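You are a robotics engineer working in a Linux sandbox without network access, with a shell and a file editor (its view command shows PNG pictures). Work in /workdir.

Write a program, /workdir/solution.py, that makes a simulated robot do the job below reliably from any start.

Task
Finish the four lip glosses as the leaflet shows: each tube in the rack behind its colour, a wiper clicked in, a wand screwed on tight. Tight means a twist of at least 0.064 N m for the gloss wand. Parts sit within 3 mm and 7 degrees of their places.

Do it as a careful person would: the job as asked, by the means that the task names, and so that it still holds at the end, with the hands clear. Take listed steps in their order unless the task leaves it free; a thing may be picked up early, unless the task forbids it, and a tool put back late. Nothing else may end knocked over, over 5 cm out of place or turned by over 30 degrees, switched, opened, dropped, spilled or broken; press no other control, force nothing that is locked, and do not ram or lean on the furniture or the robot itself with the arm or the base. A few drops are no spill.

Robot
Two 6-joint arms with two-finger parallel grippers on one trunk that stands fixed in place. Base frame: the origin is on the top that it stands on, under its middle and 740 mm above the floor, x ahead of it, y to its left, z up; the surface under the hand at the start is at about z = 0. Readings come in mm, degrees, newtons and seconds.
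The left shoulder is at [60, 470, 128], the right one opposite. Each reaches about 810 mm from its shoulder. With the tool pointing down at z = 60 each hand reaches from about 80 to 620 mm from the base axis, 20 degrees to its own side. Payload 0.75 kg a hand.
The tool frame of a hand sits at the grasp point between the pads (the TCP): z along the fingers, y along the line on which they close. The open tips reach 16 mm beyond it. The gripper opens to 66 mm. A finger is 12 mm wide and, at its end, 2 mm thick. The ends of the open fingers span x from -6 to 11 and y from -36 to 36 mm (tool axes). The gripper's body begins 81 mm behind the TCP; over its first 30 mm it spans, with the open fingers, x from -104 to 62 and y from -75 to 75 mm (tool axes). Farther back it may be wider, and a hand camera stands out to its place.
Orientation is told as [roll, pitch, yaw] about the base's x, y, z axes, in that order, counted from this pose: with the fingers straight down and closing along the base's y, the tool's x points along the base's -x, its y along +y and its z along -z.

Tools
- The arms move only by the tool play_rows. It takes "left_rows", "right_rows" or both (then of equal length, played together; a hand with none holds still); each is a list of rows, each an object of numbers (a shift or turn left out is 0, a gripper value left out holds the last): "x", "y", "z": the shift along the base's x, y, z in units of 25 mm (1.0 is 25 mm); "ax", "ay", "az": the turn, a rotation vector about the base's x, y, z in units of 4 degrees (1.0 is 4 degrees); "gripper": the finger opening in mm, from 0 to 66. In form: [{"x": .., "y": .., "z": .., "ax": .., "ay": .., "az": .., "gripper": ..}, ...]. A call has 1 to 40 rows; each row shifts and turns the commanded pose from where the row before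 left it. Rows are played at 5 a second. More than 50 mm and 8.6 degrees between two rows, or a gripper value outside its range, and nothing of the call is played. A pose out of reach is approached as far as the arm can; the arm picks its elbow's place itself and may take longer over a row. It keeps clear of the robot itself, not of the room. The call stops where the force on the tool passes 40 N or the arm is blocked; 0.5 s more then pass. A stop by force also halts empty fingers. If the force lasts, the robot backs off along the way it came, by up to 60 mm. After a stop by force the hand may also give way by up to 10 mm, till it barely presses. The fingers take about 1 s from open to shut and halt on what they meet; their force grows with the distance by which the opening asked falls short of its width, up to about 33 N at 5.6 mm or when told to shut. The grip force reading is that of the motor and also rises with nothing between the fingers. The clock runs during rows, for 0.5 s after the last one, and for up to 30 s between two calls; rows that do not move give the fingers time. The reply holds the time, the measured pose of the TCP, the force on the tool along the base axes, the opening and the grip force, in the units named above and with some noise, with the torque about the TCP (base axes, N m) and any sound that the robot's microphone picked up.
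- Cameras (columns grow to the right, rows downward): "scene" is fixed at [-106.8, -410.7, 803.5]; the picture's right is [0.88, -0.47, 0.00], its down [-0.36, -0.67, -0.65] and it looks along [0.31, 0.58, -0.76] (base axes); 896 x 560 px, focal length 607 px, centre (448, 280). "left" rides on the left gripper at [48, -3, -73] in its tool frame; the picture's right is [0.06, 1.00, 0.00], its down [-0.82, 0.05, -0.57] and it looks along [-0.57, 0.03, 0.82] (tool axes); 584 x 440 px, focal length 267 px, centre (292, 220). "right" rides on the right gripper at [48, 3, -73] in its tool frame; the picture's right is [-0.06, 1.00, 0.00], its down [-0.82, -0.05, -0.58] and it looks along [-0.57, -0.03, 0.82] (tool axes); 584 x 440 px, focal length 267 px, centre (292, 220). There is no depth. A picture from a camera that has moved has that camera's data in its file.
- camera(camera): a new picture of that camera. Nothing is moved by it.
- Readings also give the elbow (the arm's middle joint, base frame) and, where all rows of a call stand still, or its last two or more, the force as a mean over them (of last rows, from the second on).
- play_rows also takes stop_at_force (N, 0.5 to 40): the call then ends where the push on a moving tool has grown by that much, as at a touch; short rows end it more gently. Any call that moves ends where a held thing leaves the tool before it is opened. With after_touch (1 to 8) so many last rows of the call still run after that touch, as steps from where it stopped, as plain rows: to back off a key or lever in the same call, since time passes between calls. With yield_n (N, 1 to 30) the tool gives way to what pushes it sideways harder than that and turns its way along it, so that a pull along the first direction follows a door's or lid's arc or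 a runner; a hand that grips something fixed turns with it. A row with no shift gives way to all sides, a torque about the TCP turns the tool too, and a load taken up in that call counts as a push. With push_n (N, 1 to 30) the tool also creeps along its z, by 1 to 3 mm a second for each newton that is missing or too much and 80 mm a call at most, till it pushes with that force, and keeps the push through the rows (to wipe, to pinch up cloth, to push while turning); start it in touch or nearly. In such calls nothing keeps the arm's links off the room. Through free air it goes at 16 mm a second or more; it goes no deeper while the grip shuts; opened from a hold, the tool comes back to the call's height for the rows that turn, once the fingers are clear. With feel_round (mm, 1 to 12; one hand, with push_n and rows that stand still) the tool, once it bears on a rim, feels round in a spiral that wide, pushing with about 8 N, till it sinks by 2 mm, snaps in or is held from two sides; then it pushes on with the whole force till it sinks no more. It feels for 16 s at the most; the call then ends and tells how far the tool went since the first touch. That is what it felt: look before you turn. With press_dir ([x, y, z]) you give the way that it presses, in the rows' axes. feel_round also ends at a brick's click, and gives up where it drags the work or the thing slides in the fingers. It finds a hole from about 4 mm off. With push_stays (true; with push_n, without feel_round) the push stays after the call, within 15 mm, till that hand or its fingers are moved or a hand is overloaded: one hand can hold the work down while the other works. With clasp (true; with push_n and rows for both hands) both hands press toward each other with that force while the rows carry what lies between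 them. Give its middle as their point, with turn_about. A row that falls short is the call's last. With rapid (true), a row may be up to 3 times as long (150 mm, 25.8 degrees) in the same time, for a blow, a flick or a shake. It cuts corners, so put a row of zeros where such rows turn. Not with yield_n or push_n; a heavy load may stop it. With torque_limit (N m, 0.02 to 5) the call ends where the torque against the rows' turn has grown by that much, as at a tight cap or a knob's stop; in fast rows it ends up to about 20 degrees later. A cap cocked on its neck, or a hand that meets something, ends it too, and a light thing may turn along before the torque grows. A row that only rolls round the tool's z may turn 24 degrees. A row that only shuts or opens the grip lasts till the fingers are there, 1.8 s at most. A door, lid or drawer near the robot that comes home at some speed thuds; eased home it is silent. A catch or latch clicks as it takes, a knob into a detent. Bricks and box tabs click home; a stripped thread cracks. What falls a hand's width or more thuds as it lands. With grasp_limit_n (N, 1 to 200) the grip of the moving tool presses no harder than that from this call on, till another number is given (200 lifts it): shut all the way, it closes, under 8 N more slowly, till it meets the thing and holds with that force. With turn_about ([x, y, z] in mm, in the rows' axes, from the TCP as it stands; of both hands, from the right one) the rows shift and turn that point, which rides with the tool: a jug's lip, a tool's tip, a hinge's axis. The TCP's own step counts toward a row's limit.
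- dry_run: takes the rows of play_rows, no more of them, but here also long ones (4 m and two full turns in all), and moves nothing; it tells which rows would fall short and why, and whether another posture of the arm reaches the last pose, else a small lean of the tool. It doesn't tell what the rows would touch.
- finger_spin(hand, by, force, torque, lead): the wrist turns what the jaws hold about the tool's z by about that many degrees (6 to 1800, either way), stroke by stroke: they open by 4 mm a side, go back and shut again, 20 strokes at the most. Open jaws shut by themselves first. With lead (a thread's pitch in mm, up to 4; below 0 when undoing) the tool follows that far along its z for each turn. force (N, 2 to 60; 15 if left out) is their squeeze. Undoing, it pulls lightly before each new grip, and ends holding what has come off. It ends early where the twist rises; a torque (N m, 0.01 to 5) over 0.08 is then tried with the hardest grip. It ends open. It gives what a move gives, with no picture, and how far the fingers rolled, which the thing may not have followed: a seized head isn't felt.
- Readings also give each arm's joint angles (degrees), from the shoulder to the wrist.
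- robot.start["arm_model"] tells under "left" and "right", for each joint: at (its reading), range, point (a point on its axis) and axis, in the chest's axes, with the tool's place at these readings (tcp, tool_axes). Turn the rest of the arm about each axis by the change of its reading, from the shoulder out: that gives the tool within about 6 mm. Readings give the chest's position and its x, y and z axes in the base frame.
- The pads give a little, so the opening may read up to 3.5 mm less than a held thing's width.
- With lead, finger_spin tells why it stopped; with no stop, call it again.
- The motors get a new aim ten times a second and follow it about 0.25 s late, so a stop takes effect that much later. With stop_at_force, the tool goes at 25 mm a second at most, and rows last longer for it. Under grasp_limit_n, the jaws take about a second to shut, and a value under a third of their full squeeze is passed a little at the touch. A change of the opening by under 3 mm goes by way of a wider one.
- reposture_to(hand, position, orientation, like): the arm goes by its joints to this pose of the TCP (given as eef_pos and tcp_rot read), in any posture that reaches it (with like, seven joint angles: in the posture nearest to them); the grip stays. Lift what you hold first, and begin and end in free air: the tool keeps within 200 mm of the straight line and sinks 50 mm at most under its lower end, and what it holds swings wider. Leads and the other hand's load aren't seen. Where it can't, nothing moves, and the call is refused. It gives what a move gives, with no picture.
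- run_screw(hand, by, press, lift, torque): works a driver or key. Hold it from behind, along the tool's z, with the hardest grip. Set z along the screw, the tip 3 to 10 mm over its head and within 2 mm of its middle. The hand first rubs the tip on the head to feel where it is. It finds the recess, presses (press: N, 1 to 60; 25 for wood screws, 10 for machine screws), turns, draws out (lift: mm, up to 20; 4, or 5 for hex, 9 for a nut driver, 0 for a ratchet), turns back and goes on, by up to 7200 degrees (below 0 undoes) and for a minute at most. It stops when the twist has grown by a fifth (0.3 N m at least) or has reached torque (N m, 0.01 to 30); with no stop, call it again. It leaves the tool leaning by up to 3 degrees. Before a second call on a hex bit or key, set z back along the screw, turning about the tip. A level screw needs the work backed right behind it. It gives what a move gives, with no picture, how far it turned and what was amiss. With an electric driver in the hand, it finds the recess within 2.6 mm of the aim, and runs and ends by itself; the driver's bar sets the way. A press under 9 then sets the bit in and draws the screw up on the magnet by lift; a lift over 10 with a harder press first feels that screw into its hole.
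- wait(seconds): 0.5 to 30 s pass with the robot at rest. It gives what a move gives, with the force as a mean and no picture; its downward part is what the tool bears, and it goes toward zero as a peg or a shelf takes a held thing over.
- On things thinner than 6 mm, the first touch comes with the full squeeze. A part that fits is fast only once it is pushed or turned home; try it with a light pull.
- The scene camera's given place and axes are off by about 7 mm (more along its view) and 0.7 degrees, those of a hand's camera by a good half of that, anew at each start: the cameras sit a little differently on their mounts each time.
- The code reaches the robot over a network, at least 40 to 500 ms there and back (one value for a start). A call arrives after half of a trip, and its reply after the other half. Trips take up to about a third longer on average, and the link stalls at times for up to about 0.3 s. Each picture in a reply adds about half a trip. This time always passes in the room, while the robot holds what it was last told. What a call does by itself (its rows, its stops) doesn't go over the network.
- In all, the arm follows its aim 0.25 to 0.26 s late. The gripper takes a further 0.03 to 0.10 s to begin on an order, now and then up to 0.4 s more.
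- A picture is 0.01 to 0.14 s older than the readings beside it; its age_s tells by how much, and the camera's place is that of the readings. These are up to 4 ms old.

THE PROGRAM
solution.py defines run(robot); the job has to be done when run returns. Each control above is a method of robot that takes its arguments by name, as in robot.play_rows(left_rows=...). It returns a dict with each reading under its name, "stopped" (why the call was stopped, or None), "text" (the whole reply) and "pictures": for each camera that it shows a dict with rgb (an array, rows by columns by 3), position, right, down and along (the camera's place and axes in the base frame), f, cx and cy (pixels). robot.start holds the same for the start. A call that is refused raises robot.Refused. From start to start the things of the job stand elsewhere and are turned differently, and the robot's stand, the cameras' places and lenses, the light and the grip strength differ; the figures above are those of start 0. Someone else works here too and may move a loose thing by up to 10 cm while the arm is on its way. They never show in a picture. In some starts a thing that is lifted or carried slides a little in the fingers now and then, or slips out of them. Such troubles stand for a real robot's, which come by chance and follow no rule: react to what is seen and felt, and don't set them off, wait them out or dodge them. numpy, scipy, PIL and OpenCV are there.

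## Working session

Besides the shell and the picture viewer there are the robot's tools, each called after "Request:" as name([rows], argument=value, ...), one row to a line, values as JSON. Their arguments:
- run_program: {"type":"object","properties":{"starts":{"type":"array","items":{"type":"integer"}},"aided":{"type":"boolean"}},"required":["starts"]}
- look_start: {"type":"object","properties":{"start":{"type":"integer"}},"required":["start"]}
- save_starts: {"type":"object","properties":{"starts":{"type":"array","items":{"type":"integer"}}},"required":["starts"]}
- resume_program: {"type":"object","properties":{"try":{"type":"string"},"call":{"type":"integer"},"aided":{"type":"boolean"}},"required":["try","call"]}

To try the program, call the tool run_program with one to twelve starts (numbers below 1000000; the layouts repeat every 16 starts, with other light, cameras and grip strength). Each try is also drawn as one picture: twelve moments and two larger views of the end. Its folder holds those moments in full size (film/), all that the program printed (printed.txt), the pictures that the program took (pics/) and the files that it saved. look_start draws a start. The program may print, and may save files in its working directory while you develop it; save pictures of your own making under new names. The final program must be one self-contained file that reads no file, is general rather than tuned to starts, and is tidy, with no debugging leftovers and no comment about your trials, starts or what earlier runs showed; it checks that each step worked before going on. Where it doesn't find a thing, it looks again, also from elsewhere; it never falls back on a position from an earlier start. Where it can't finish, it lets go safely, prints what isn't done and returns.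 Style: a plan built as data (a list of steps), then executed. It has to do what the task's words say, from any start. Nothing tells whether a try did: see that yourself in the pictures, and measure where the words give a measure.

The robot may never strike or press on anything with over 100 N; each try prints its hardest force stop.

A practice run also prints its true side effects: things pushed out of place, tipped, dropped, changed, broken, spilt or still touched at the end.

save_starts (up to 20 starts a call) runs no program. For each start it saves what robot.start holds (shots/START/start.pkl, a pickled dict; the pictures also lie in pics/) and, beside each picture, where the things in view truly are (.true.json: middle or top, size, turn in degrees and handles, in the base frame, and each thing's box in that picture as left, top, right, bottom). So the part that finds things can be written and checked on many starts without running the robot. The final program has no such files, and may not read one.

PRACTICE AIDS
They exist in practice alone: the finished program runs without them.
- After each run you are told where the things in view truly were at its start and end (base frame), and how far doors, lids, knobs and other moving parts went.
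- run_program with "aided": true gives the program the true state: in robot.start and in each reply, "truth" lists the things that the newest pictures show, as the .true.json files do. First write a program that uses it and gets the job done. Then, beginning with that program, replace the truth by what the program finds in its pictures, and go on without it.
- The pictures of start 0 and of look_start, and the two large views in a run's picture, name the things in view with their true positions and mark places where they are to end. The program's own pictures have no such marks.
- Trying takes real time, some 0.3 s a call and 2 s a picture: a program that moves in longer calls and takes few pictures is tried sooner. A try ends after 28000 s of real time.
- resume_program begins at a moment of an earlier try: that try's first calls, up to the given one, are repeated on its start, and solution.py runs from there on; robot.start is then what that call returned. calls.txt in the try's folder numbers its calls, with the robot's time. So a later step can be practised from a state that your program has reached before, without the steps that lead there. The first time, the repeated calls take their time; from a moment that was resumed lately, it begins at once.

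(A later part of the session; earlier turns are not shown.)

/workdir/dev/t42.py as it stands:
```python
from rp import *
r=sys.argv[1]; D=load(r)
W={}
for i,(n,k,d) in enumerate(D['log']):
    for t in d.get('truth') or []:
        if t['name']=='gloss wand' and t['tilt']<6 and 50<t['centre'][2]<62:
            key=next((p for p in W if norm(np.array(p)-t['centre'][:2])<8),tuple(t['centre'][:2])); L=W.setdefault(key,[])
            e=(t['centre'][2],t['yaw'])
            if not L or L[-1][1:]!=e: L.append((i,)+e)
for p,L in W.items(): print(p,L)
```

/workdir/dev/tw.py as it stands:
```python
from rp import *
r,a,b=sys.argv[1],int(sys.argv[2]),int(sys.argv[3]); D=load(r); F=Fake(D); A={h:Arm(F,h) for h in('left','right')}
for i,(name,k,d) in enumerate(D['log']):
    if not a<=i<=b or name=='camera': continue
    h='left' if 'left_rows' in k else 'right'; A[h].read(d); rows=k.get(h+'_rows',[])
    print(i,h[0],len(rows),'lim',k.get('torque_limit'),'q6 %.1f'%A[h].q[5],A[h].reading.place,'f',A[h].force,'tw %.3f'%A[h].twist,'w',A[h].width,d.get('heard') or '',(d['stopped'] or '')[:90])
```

```bash
cd /workdir/dev; for f in t33 t34 t35 t36 t37 t39 t41; do echo "#### $f"; cat $f.py; done; echo; cat t23.py t38.py t22.py
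```

```text
#### t33
from sv import *
S=[]
def tr(v,name,c):
    T=[t for t in v.truth if name in t['name'] and 'tray' not in t['name']]
    if not T: return None
    t=min(T,key=lambda t:norm(np.array(t['centre'])-c)); return t if norm(np.array(t['centre'])-c)<16 else None
for r in ('018_start2','018_start4','018_start9','018_start15'):
    V,D=get(r); n=0
    for i,v in V.items():
        M=[m for m in v.matches if m[0] is WIPER]
        if not M: continue
        k,p,s=max(M,key=lambda m:m[2]); t=tr(v,'wiper',p.outer([0,0,-6]))
        if t is None or t['tilt']>4: continue
        held=v.width<16; cls='held' if held else 'peg' if p.place[2]<40 else 'seated'
        rack=[t for t in bench_at(r,i) if t.kind is RACK][0]
        dz=-0.7
        if cls!='peg':
            q,sc=fit([v],RACK.shape[:4],rack.pose,[3,3,3,.2,.2,1.5],(8,5,3,2),Solids(Thing(WIPER,p).blocks()))
            if len(find_dots(v))<2: continue
            dz=q.place[2]
        S.append((r,cls,v,p,t['centre'][2]+6+dz))
print(collections.Counter((s[0],s[1]) for s in S))
def shape(R,T,r,a,b,L=9.5,ch=white): return [(ring(R,0,-T),ch),(np.vstack([ring(a,-T,-L),ring(b,-12)]),ch),(ring(r,0),dark)]
def ev(x,show=False,**k):
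    sh=shape(*x,**k); tot=[]; E=collections.defaultdict(list)
    for r,cls,v,p,z in S:
        g=Pose(v.hit(v.pixels(p.place),z),p.axes)
        q,sc=fit([v],sh,g,[2,2,.01,1,3 if cls=='held' else 1,0],(3,2)); tot.append(sc)
        if show: E[cls,r].append((fit([v],sh,g,[4,4,4,1,3 if cls=='held' else 1,0],(4,3,2))[0].place[2]-z,sc))
    if show:
        for k in sorted(E): print(k,len(E[k]),np.mean(E[k],0),np.std(E[k],0))
    return np.mean(tot)
x=np.array([7.25,3,5.4,4.9,3.3]); print(ev(x,True))
for it in range(2):
    for j in range(5):
        c=[x+np.eye(5)[j]*d for d in (-.5,-.25,-.12,0,.12,.25,.5)]; sc=[ev(y) for y in c]; x=c[int(np.argmax(sc))]
    print(x,max(sc))
ev(x,True); print('glass',ev(x,True,ch=glass))
#### t34
from sv import *
S=[]
def tr(v,name,c):
    T=[t for t in v.truth if name in t['name'] and 'tray' not in t['name']]
    if not T: return None
    t=min(T,key=lambda t:norm(np.array(t['centre'])-c)); return t if norm(np.array(t['centre'])-c)<16 else None
for r in ('018_start2','018_start4','018_start9','018_start15'):
    V,D=get(r); cnt=collections.Counter()
    for i,v in V.items():
        M=[m for m in v.matches if m[0] is TUBE]
        if not M: continue
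        k,p,s=max(M,key=lambda m:m[2]); t=tr(v,'tube',p.outer([0,0,-29.5]))
        if t is None or t['tilt']>4: continue
        T=bench_at(r,i); rack=[t for t in T if t.kind is RACK][0]
        cls='held' if p.place[2]>80 else 'seated' if abs(rack.pose.inner(p.place)[1])<15 else 'nest'
        dz=-0.7; scr=None
        if cls=='seated': scr=Solids(rack.blocks()+[b for m in v.matches if m[0] is WIPER for b in Thing(WIPER,m[1]).blocks()])
        if cls=='nest': scr=Solids([b for t in T if t.kind is TUBE_TRAY for b in t.blocks()])
        if cls!='nest':
            if len(find_dots(v))<2: continue
            q,sc=fit([v],RACK.shape[:4],rack.pose,[3,3,3,.2,.2,1.5],(8,5,3,2),Solids(Thing(TUBE,p).blocks())); dz=q.place[2]
        cnt[cls]+=1
        if cnt[cls]<9: S.append((r,cls,v,p,(np.mean(t['foot_top_z'])+t['centre'][2])/2+29.3+dz if cls=='held' else 64+dz,scr))
def shape(R,r,w,a,b,W=None,ch=(light,dark,vivid)): 
    return [(ring(R,0),ch[0]),(ring(r,0),ch[1]),(box((-w,w),(-w,w),(-a,-b)),ch[2])]+([(box((-W,W),(-W,W),(-12,-59)),glass)] if W else [])
def ev(x,show=False,**k):
    sh=shape(*x,**k); tot=[]; E=collections.defaultdict(list)
    for r,cls,v,p,z,scr in S:
        g=Pose(v.hit(v.pixels(p.place),z),p.axes)
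        q,sc=fit([v],sh,g,[2,2,.01,1,3 if cls=='held' else 1,1],(3,2),scr); tot.append(sc)
        if show: E[cls,r].append((fit([v],sh,g,[4,4,4,1,3 if cls=='held' else 1,1],(4,3,2),scr)[0].place[2]-z,sc))
    if show:
        for k in sorted(E): print(k,len(E[k]),np.mean(E[k],0),np.std(E[k],0))
    return np.mean(tot)
x=np.array([7.75,5.35,8.55,17.5,56]); print(ev(x,True))
for it in range(2):
    for j in range(5):
        c=[x+np.eye(5)[j]*d*(4 if j>2 else 1) for d in (-.5,-.25,-.12,0,.12,.25,.5)]; sc=[ev(y) for y in c]; x=c[int(np.argmax(sc))]
    print(x,max(sc))
ev(x,True); print('W',[ev(x,W=w) for w in (10.5,10.75,11,11.25)])
ims=[]
for r,cls,v,p,z,scr in S[::7][:12]: ims.append(zoom(v,p.outer([0,0,-20]),4,50,[(outl(v,shape(*x),p),(0,255,255))]))
cv2.imwrite('/tmp/s.png',np.vstack([np.hstack(ims[i:i+4]) for i in (0,4,8)])[...,::-1])
#### t35
from sv import *
for r in ('018_start2','018_start4','018_start9','018_start15'):
    V,D=get(r); cols=collections.defaultdict(list); hit=collections.Counter(); tot=collections.Counter(); low=collections.defaultdict(list)
    n0=[n for n in D['notes'] if n[1]=='bench'][0]
    for i,v in V.items():
        if i>330: break
        T=bench_at(r,max(i,n0[0])); rack=[t for t in T if t.kind is RACK][0]
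        if i<n0[0]: v.arm.errors=n0[3][v.arm.name=='right']; v.aim()
        found=find_dots(v)
        for c,d in zip(COLOURS,rack.pose.outer(DOTS)):
            if v.shows(v.pixels(d+ring(11,0)),3).all() and unit(v.camera.place-d)[2]>.5:
                rgb=np.median(v.sample(v.pixels(d+ring(4,0))),0); sd=v.sample(v.pixels(d+ring(4,0))).std(0).max()
                if sd>12: continue
                ok=any(n==c and norm(p-v.pixels(d))<5 for n,p in found); tot[c]+=1; hit[c]+=ok; cols[c].append(np.r_[rgb/rgb.max(),rgb.max(),share(vivid,rgb)])
                if not ok and (i<26 or len(low[c])<3): low[c].append(1); print('  miss',r,i,c,rgb,'share %.2f gap %.2f dist %.0f'%(share(vivid,rgb),colour_gaps(rgb)[list(COLOURS).index(c)],norm(v.camera.place-d)))
    for c in COLOURS: print(r,c,hit[c],tot[c],np.median(cols[c],0))
#### t36
from sv import *
ims=[]
for r,I in (('018_start9',(17,23,25)),('018_start15',(60,64,15)),('018_start2',(10,12))):
    V,D=get(r); n0=[n for n in D['notes'] if n[1]=='bench'][0]
    for i in I:
        v=V[i]; rack=[t for t in bench_at(r,max(i,n0[0])) if t.kind is RACK][0]
        if i<n0[0]: v.arm.errors=n0[3][v.arm.name=='right']; v.aim()
        d=rack.pose.outer(DOTS[3]); mask=share(vivid,cv2.GaussianBlur(v.rgb,(0,0),.8))>.22
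        for c in cv2.findContours(mask.astype('u1'),cv2.RETR_LIST,cv2.CHAIN_APPROX_NONE)[0]:
            px=c[:,0].astype(float)
            if norm(px.mean(0)-v.pixels(d))>8: continue
            P=v.hit(px,27); rad=norm(P-P.mean(0)); p,s=fit([v],DOT,Pose(P.mean(0)),[2,2,15,0,0,0],(3,2)); p2,s2=fit([v],[(ring(8,0),glass)],Pose(P.mean(0)),[2,2,15,0,0,0],(3,2))
            print(r,i,len(px),'%.1f %.2f'%(rad.mean(),rad.std()/rad.mean()),p.place[2].round(),round(s,2),p2.place[2].round(),round(s2,2))
        ims.append(zoom(v,d,8,20,[(outl(v,DOT,Pose(d)),(0,255,255))]))
cv2.imwrite('/tmp/s.png',np.vstack([np.hstack(ims[:4]),np.hstack(ims[4:])])[...,::-1])
#### t37
from sv import *
R=collections.defaultdict(list); Q=collections.defaultdict(list); rng=np.random.default_rng(0)
for r in ('018_start2','018_start4','018_start9','018_start15'):
    V,D=get(r); n0=[n for n in D['notes'] if n[1]=='bench'][0]
    for i,v in list(V.items())[::2]:
        T=bench_at(r,max(i,n0[0])); rack=[t for t in T if t.kind is RACK][0]
        if i<n0[0]: v.arm.errors=n0[3][v.arm.name=='right']; v.aim()
        for c,d in zip(COLOURS,rack.pose.outer(DOTS)):
            if i<250 and v.shows(v.pixels(d+ring(11,0)),3).all() and unit(v.camera.place-d)[2]>.5:
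                s=v.sample(v.pixels(d+ring(4,0)))
                if s.std(0).max()>12 or s.max()<60: continue
                R[c].append([fit([v],[(ring(rad,0),ch)],Pose(d),[2,2,.1,0,0,0],(4,3,2))[1] for ch in (vivid,glass) for rad in (7.5,7.75,8,8.2)])
        if i>n0[0] and v.matches and norm(v.tool.place[:2]-rack.pose.place[:2])<130:
            off=rack.pose.place-np.array([[t['centre'] for t in w.truth if 'rack' in t['name']] for w in V.values() if any('rack' in t['name'] for t in w.truth)][0][0])*[1,1,0]
            B=[b for t in v.truth for K in (TUBE,WAND) if K.name in t['name'] and 'tray' not in t['name'] and t['tilt']<10 for b in Thing(K,Pose(np.array(t['centre'])+off+UP*K.length/2,about_z(t['yaw']))).blocks()]
            scr=Solids(ROOM+B)
            for name,ch,rad in (('old',(vivid,not_green),8),('glass',(glass,glass),7.9)):
                sh=[(ring(rad,0)+d,ch[0]) for d in DOTS]+[(box((-103.7,103.7),(-30.75,30.75),(0,27)),ch[1])]
                sh=[(a,(lambda f:lambda x:f(x))(b)) for a,b in sh[:4]]+sh[4:]
                p,s=fit([v],sh,rack.pose,[3,3,1.5,.3,.3,1.5],(8,5,3,2),scr); cnt=v.trace(sh,p,2,scr)[4]
                g=rack.pose.shifted(about_z(rng.uniform(0,360))[0]*rng.uniform(20,100)); p2,s2=fit([v],sh,g,[3,3,1.5,.3,.3,1.5],(8,5,3,2),scr)
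                if cnt>40: Q[name].append((s,s2,p.place[2]))
for c in R: print(c,np.mean(R[c],0),np.min(R[c],0))
for n in Q: print(n,len(Q[n]),np.percentile(Q[n],[0,2,10,50,90,98,100],axis=0).T)
#### t39
from rp import *
A,V,D=views('012_start1'); ims=[]
for name,c in (('wiper',(193,414,12)),('wand',(165,-28,11))):
    W=sorted([v for v in V if v.shows(v.pixels(np.array(c,float)+ring(20,0)),5).all()],key=lambda v:norm(v.camera.place-c))[:4]
    ims+=[zoom(v,c,3,70) for v in W]
cv2.imwrite('/tmp/s.png',np.vstack([np.hstack(ims[:4]),np.hstack(ims[4:])])[...,::-1])
#### t41
from sv import *
for r in ('018_start2','018_start4','018_start9','018_start15'):
    V,D=get(r); n0=[n for n in D['notes'] if n[1]=='bench'][0]; T=bench_at(r,n0[0]); X=collections.defaultdict(list)
    for i,v in V.items():
        if i>26: break
        v.arm.errors=n0[3][v.arm.name=='right']; v.aim()
        for t in T:
            if t.kind is TUBE: P=t.pose.outer(np.outer(np.linspace(14,48,12),-UP)); nm=t.colour
            elif t.kind is TUBE_TRAY: P=t.pose.outer(box(np.linspace(-100,100,9),(-90,-10,90),(5,))); nm='tray'
            elif t.kind is WAND: P=t.pose.outer(np.outer(np.linspace(2,34,12),-UP)); nm='wand'
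            else: continue
            px=v.pixels(P); ok=v.shows(px)
            if ok.any() and norm(v.camera.place-t.pose.place)<420: X[nm]+=list(share(vivid,v.sample(px))[ok])
    print(r,{k:np.percentile(x,[10,50,75,95]).round(2).tolist() for k,x in X.items()})

from rp import *
import json,time
def truth(k):
    T={}
    for f in glob.glob(f'../shots/{k}/pics/*.true.json'):
        d=json.load(open(f)); d=d if isinstance(d,list) else d.get('things',d)
        for t in d: T[t['name'],tuple(t['centre'])]=t
    return list(T.values())
class R0:
    def __init__(s,k): s.start=pickle.load(open(f'/workdir/shots/{k}/start.pkl','rb'))
AZ={(0,'wand'):174,(1,'wand'):-176,(4,'wand'):32,(7,'wand'):177,(11,'wand'):-169,(1,'wiper'):174,(7,'wiper'):93}
def bench_of(k,sign=1):
    B=Bench(R0(k)); B.order=list(COLOURS)
    for t in truth(k):
        n=t['name']; c=np.array(t['centre'],float)
        for K in (RACK,TUBE_TRAY,WAND_TRAY):
            if K.name in n: B.fixtures[K]=Thing(K,tpose(t))
        if 'leaflet' in n: B.fixtures[LEAFLET]=Thing(LEAFLET,tpose(t)@Pose([0,-96.5,0],about_z(90)))
        if 'tray' in n: continue
        for K in (TUBE,WIPER,WAND):
            if K.name in n:
                tilt=t['tilt'] if t['tilt']>30 else 0; az=AZ.get((k,K.name),t['yaw']+90*sign) if tilt else t['yaw']
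                ax=about_z(az)@turn([0,tilt,0]); p=Thing(K,Pose(c+ax[:,2]*K.length/2,ax),n.split()[0] if K is TUBE else None)
                p.stray=abs(p.pose.place[2]-SLOTS[K][1][0,2])>2; B.loose.append(p)
    return B
if __name__=='__main__':
  for k in map(int,sys.argv[1:]):
    for sign in ((1,-1) if k in(3,5,6,10,13) else (1,)):
        B=bench_of(k,sign); t0=time.time(); print(k,sign,end=' ')
        for kind in (TUBE,WIPER,WAND):
            for col in COLOURS:
                parts=[p for p in B.loose if p.kind is kind and p.colour in(None,col)]
                if not parts: print('none',end=' '); B.mounted[kind,col]=B.seat(kind,col); continue
                try:
                    c=plan_carry(B,parts,B.seat(kind,col)); B.loose.remove(c.part); lean=angle_between(c.hold.axis,-UP)
                    print('%s%.0f:%.0f%s%s%s'%(c.arm.name[0].upper(),lean,c.cost+14*c.part.stray,'*'*int(c.part.stray),'d'*(len(c.shifts)>1),'n'*(c.opening<kind.width+8)),end=' ')
                except Trouble as e: print('FAIL',end=' ')
                B.mounted[kind,col]=B.seat(kind,col)
            print('|',end=' ')
        for col in COLOURS:
            w=B.mounted[WAND,col]
            try: a,b=free_rolls(B,B.nearest_arm(w.pose.place),w); print(b-a,end=' ')
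            except Trouble as e: print('FAIL',end=' ')
        print('%.0fs'%(time.time()-t0))
from t23 import *
B=bench_of(1); 
for k,t in B.fixtures.items(): print(k.name,t.pose.place,heading(t.pose.axes[:,0]).round())
for p in B.loose:
    if p.stray: print(p.kind.name,p.pose.place,p.pose.axis, B.fixtures[TUBE_TRAY].pose.inner(p.pose.place),p.pose.axis@B.fixtures[TUBE_TRAY].pose.axes)
for c in COLOURS:
    for K in (TUBE,WIPER,WAND): B.mounted[K,c]=B.seat(K,c)
for c in list(COLOURS)[:2]:
  w=B.mounted[WAND,c]; print(w.pose.place)
  for arm in B.arms:
    rolls=np.arange(-140,141,10); q=np.array([over_cap(arm,w.pose.place-UP*5,r) for r in rolls])
    print(arm.name,arm.chain.allows(q).all(),clearance(arm,q,hand_balls(32),B.solids(*B.column(c))).round())
for p in B.loose:
  if p.stray:
    so=B.solids(p); sh=way_out(p,so); print(p.kind.name,sh)
    for arm in B.arms:
        print(arm.name,[(L,round(best_spin(arm,p,hold_of(p.kind,L),sh,p.kind.width+6,so)[0],1)) for L in (30,40,50,60,75,90,105,120,-30,-45,-60,-75,-90,-105)])
from t21 import *
for k in (TUBE,WIPER,WAND): print(k.name,len(Thing(k,Pose([0,0,0])).balls()),end=' ')
for r in sys.argv[1:]:
    A,V,W,C,fixed=setup(r); L=Thing(LEAFLET,find_leaflet(W)); table=[block((-500,1000),(-900,900),(-50,0))]
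    screens=Solids([b for t in fixed for b in t.blocks()]+table); found=[]
    err=lambda th:min(((th.pose.outer([0,0,-th.kind.length/2])-t['centre'],t['tilt'],t['name']) for t in things(V,th.kind.name) if 'tray' not in t['name']),key=lambda x:norm(x[0]))
    print(r)
    for kind in (TUBE,WIPER,WAND):
        tray=[t for t in fixed if t.kind is SLOTS[kind][0]][0]; out=[]
        for s in SLOTS[kind][1]:
            g=tray.pose@Pose(s); vs=best_views(W,g.place); th,sc=match(vs,kind,[g],[2,2,1.5,0,0,0],screens,(5,3,2)); e=err(th)
            out.append('%.2f %s'%(sc,'ok' if norm(e[0])<9 else 'EMPTY'))
            if kind is TUBE: out[-1]+=' %s %.0f'%(e[2][:3],tube_hue(vs,th))
            if sc>(.3 if kind is TUBE else .42): found.append(th)
        print('  ',kind.name,' | '.join(out))
    for kind in (TUBE,WAND,WIPER):
        if sum(t.kind is kind for t in found)==4: continue
        taken=[b for t in found+[fixed[0],L] for b in t.blocks()]+fixed[2].blocks()[1:]
        for b in blobs(W,kind,taken):
            th,sc=match_stray(best_views(W,b),kind,b,screens); e=err(th)
            if sc<.3 and norm(e[0])>30: continue
            print('     ',kind.name,b.round(),'%.2f'%sc,'tilt %.0f'%angle_between(th.pose.axis,UP),(e[0].round(1),e[1]) if norm(e[0])<30 else '',end=' ')
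            cv=[v for v in V if v.tag not in('survey','rack') and norm(v.camera.place-b)<260 and v.shows(v.pixels(b)[None],20)[0]]
            if norm(e[0])<30 and len(cv)>1:
                th,sc=match_stray(best_views(cv,b),kind,th.heart(),screens); print('close',len(cv),'%.2f'%sc,'tilt %.0f az %.0f'%(angle_between(th.pose.axis,UP),heading(th.pose.axis)),th.heart().round(1),end='')
            print()
            if sc>.55: found.append(th)
```

```bash
cd /workdir/dev; python tw.py 018_start2 911 934; python tw.py 018_start2 990 998;  python tw.py 018_start2 1024 1031; for r in 018_start4 018_start9 018_start15; do python t42.py $r | grep -v '\[(0, [0-9.]*, [-0-9.]*)\]' | cut -c1-420; done
```

```text
911 l 4 lim None q6 139.9 [318.    5.8 101.6] f [ 2.7 -1.9  3.8] tw 0.083 w 31.8  
912 l 4 lim None q6 139.9 [318.3   5.1  93. ] f [ 2.1 -2.4  3.1] tw 0.073 w 31.8  
913 l 2 lim None q6 139.8 [318.1   5.9  91.4] f [-2.5  4.9  1.9] tw 0.055 w 22.2  
914 l 14 lim 0.06 q6 40.3 [318.5   5.6  90.9] f [ 3.5 -5.4 -0.7] tw -0.110 w 22.2  
915 l 14 lim 0.06 q6 -59.6 [318.9   4.9  92.6] f [ 4.2 -5.4  0.7] tw -0.123 w 22.2  
916 l 12 lim 0.06 q6 -140.2 [318.2   5.1  92.9] f [-3.   6.8 -2.4] tw -0.117 w 22.2  
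917 l 2 lim None q6 -140.3 [318.1   4.1  92.9] f [ 1.5 -2.   0.6] tw 0.075 w 32.3  
918 l 40 lim None q6 80.3 [319.1   2.4  92.7] f [ 5.9 -8.7  3.2] tw 0.143 w 32.3  
919 l 15 lim None q6 140.4 [318.9   4.4  92.5] f [-0.8  2.  -0.5] tw 0.106 w 32.3  
920 l 2 lim None q6 140.4 [318.5   4.3  92.6] f [ 0.5 -0.9  0.1] tw 0.075 w 21.8  
921 l 14 lim 0.06 q6 40.8 [318.    4.3  91.9] f [ 3.5 -4.2  2.9] tw -0.109 w 21.8  
922 l 14 lim 0.06 q6 -59.4 [318.3   4.8  91.4] f [ 4.8 -8.1  4.6] tw -0.109 w 21.8  
923 l 12 lim 0.06 q6 -139.8 [318.5   5.   90.9] f [-4.2  7.8  0.2] tw -0.137 w 21.8  
924 l 2 lim None q6 -139.8 [318.5   4.8  90.9] f [-6.2  9.1 -1.1] tw -0.076 w 31.6  
925 l 40 lim None q6 83.8 [318.7   3.5  90.2] f [-1.7  4.  -0.7] tw 0.090 w 31.6  
926 l 14 lim None q6 139.4 [318.2   3.9  89.8] f [-3.9  7.9 -1.4] tw 0.117 w 31.6  
927 l 3 lim None q6 140.0 [318.8   5.1  90. ] f [-4.7  7.   0.3] tw 0.106 w 31.6  
928 l 2 lim None q6 140.2 [318.9   4.7  89.9] f [ 1.6 -1.7  3.5] tw 0.096 w 21.3  
929 l 14 lim 0.06 q6 40.6 [319.2   5.   89.1] f [ 6.  -9.1  7. ] tw -0.097 w 21.2  
930 l 14 lim 0.06 q6 -32.7 [318.8   4.   88.5] f [-0.2  1.   0.1] tw 0.083 w 21.9  stopped in row 11 (left hand): the torque grew by the amount asked; the commanded pose is 
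931 l 19 lim 0.13 q6 -34.9 [318.8   4.   88.5] f [-0.4  0.7 -0.6] tw 0.085 w 21.9  stopped in row 4 (left hand): the torque grew by the amount asked; the commanded pose is n
932 l 2 lim None q6 -34.7 [318.8   4.   88.5] f [0.2 0.4 0.1] tw 0.079 w 31.7  
933 l 2 lim None q6 -34.7 [318.8   4.   88.5] f [0.7 1.3 0.1] tw 0.059 w 31.7  
934 l 7 lim None q6 -34.6 [318.2   5.1 129.9] f [-1.   3.2 -4.1] tw 0.107 w 31.7  
990 l 3 lim None q6 139.9 [225.1  50.   90.1] f [-1.6  1.7  0.5] tw 0.000 w 31.6  
991 l 3 lim None q6 140.1 [227.9  52.   89. ] f [ 3.8 -7.4  1.5] tw 0.077 w 31.6  
992 l 2 lim None q6 140.1 [226.8  52.1  88.7] f [ 3.8 -8.1  0.7] tw 0.083 w 21.7  
993 l 14 lim 0.06 q6 40.4 [224.7  52.1  88.2] f [ 2.5 -7.7  4.5] tw -0.095 w 21.7  
994 l 14 lim 0.06 q6 -26.8 [225.   51.9  87.9] f [-1.1  2.7 -0.1] tw 0.100 w 21.7  stopped in row 10 (left hand): the torque grew by the amount asked; the commanded pose is 
995 l 19 lim 0.13 q6 -29.1 [225.   52.3  88. ] f [-2.1  4.9  0.2] tw 0.111 w 21.6  stopped in row 4 (left hand): the torque grew by the amount asked; the commanded pose is n
996 l 2 lim None q6 -29.1 [226.   51.8  87.8] f [ 2.4 -1.9  0.7] tw 0.042 w 31.5  
997 l 2 lim None q6 -29.1 [226.   51.8  87.8] f [ 1.3 -1.6  1. ] tw 0.054 w 31.5  
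998 l 7 lim None q6 -29.0 [224.4  52.7 127.4] f [-0.1  0.8 -4.8] tw 0.117 w 31.5  
1024 l 3 lim None q6 139.9 [177.6  76.2  88.6] f [ 0.1  0.  -0.7] tw -0.075 w 31.7  
1025 l 3 lim None q6 140.2 [178.2  76.9  88.5] f [ 1.6 -4.3  0.5] tw 0.056 w 31.7  
1026 l 2 lim None q6 140.4 [178.   77.3  88.6] f [-0.1  2.1  0.1] tw 0.075 w 21.8  
1027 l 14 lim 0.06 q6 40.8 [179.4  77.5  88.1] f [-1.   1.4  2. ] tw -0.068 w 21.8  
1028 l 14 lim 0.06 q6 -26.4 [179.1  77.6  87.9] f [-0.1  3.2 -0.2] tw 0.068 w 21.8  stopped in row 10 (left hand): the torque grew by the amount asked; the commanded pose is 
1029 l 19 lim 0.13 q6 -28.4 [179.2  77.5  87.9] f [ 0.3  2.1 -0.5] tw 0.058 w 21.8  stopped in row 4 (left hand): the torque grew by the amount asked; the commanded pose is n
1030 l 2 lim None q6 -28.4 [179.2  77.9  87.9] f [-0.9  3.4  0. ] tw 0.048 w 31.8  
1031 l 2 lim None q6 -28.4 [179.2  77.8  88. ] f [ 0.   2.9 -1.1] tw 0.017 w 31.8  
(286.0, -142.0) [(0, 52.0, 100.0), (595, 53.0, 100.0)]
(424.0, 95.0) [(609, 57.0, 131.0), (987, 57.0, 31.0), (988, 56.0, -68.0), (989, 56.0, -149.0), (990, 55.0, -148.0), (991, 55.0, -147.0), (992, 56.0, -147.0), (993, 55.0, -147.0), (996, 56.0, -147.0), (997, 60.0, 113.0), (998, 54.0, 13.0), (999, 57.0, -67.0), (1000, 53.0, -67.0), (1004, 54.0, -67.0), (1005, 53.0, -167.0), (1006, 52.0, 129.0)]
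(375.0, 112.0) [(657, 57.0, -152.0), (1019, 57.0, 109.0), (1020, 56.0, 8.0), (1021, 55.0, -72.0), (1028, 55.0, -172.0), (1029, 56.0, 88.0), (1030, 53.0, 8.0), (1031, 53.0, 9.0), (1036, 54.0, 11.0), (1037, 53.0, -89.0), (1038, 52.0, -153.0), (1039, 53.0, -155.0), (1040, 52.0, -155.0)]
(325.0, 130.0) [(682, 60.0, -153.0), (683, 58.0, -153.0), (684, 57.0, -153.0), (1056, 57.0, 107.0), (1057, 56.0, 7.0), (1058, 56.0, -73.0), (1059, 55.0, -73.0), (1060, 55.0, -72.0), (1066, 55.0, -171.0), (1067, 54.0, 89.0), (1068, 54.0, 8.0), (1069, 53.0, 9.0), (1071, 53.0, 11.0), (1075, 54.0, 11.0), (1076, 53.0, -88.0), (1077, 53.0, -152.0), (1078, 53.0, -156.0), (1079, 52.0, -155.0)]
(314.0, 39.0) [(613, 57.0, 111.0), (658, 58.0, 12.0), (659, 57.0, -88.0), (660, 57.0, -169.0), (661, 55.0, -169.0), (666, 56.0, -167.0), (667, 55.0, 93.0), (668, 55.0, -7.0), (669, 55.0, -87.0), (670, 53.0, -86.0), (674, 54.0, -86.0), (675, 53.0, 175.0), (676, 52.0, 109.0), (677, 52.0, 108.0)]
(294.0, -10.0) [(646, 57.0, 128.0), (692, 57.0, 29.0), (693, 56.0, -71.0), (694, 56.0, -152.0), (695, 55.0, -152.0), (702, 55.0, 109.0), (703, 55.0, 8.0), (704, 54.0, -72.0), (705, 53.0, -71.0), (711, 54.0, -72.0), (712, 53.0, -172.0), (713, 52.0, 126.0)]
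(183.0, -58.0) [(660, 60.0, 57.0), (661, 57.0, 57.0), (742, 57.0, -43.0), (743, 56.0, -143.0), (744, 55.0, 137.0), (751, 56.0, 137.0), (752, 55.0, 37.0), (753, 55.0, -63.0), (754, 53.0, -143.0), (760, 54.0, -143.0), (761, 54.0, 117.0), (762, 56.0, 54.0), (763, 56.0, 53.0), (764, 52.0, 54.0)]
(235.0, -60.0) [(693, 60.0, 42.0), (694, 57.0, 42.0), (775, 57.0, -58.0), (776, 56.0, -158.0), (777, 55.0, 121.0), (783, 56.0, 121.0), (784, 57.0, 22.0), (785, 54.0, -79.0), (786, 53.0, -158.0), (792, 53.0, 102.0), (793, 52.0, 41.0), (794, 52.0, 38.0), (795, 52.0, 39.0)]
(288.0, -62.0) [(729, 57.0, 57.0), (805, 57.0, -43.0), (806, 56.0, -143.0), (807, 55.0, 136.0), (813, 55.0, 137.0), (814, 55.0, 37.0), (815, 54.0, -63.0), (816, 53.0, -144.0), (822, 54.0, -144.0), (823, 54.0, 116.0), (824, 55.0, 56.0), (825, 55.0, 55.0), (826, 52.0, 55.0)]
```

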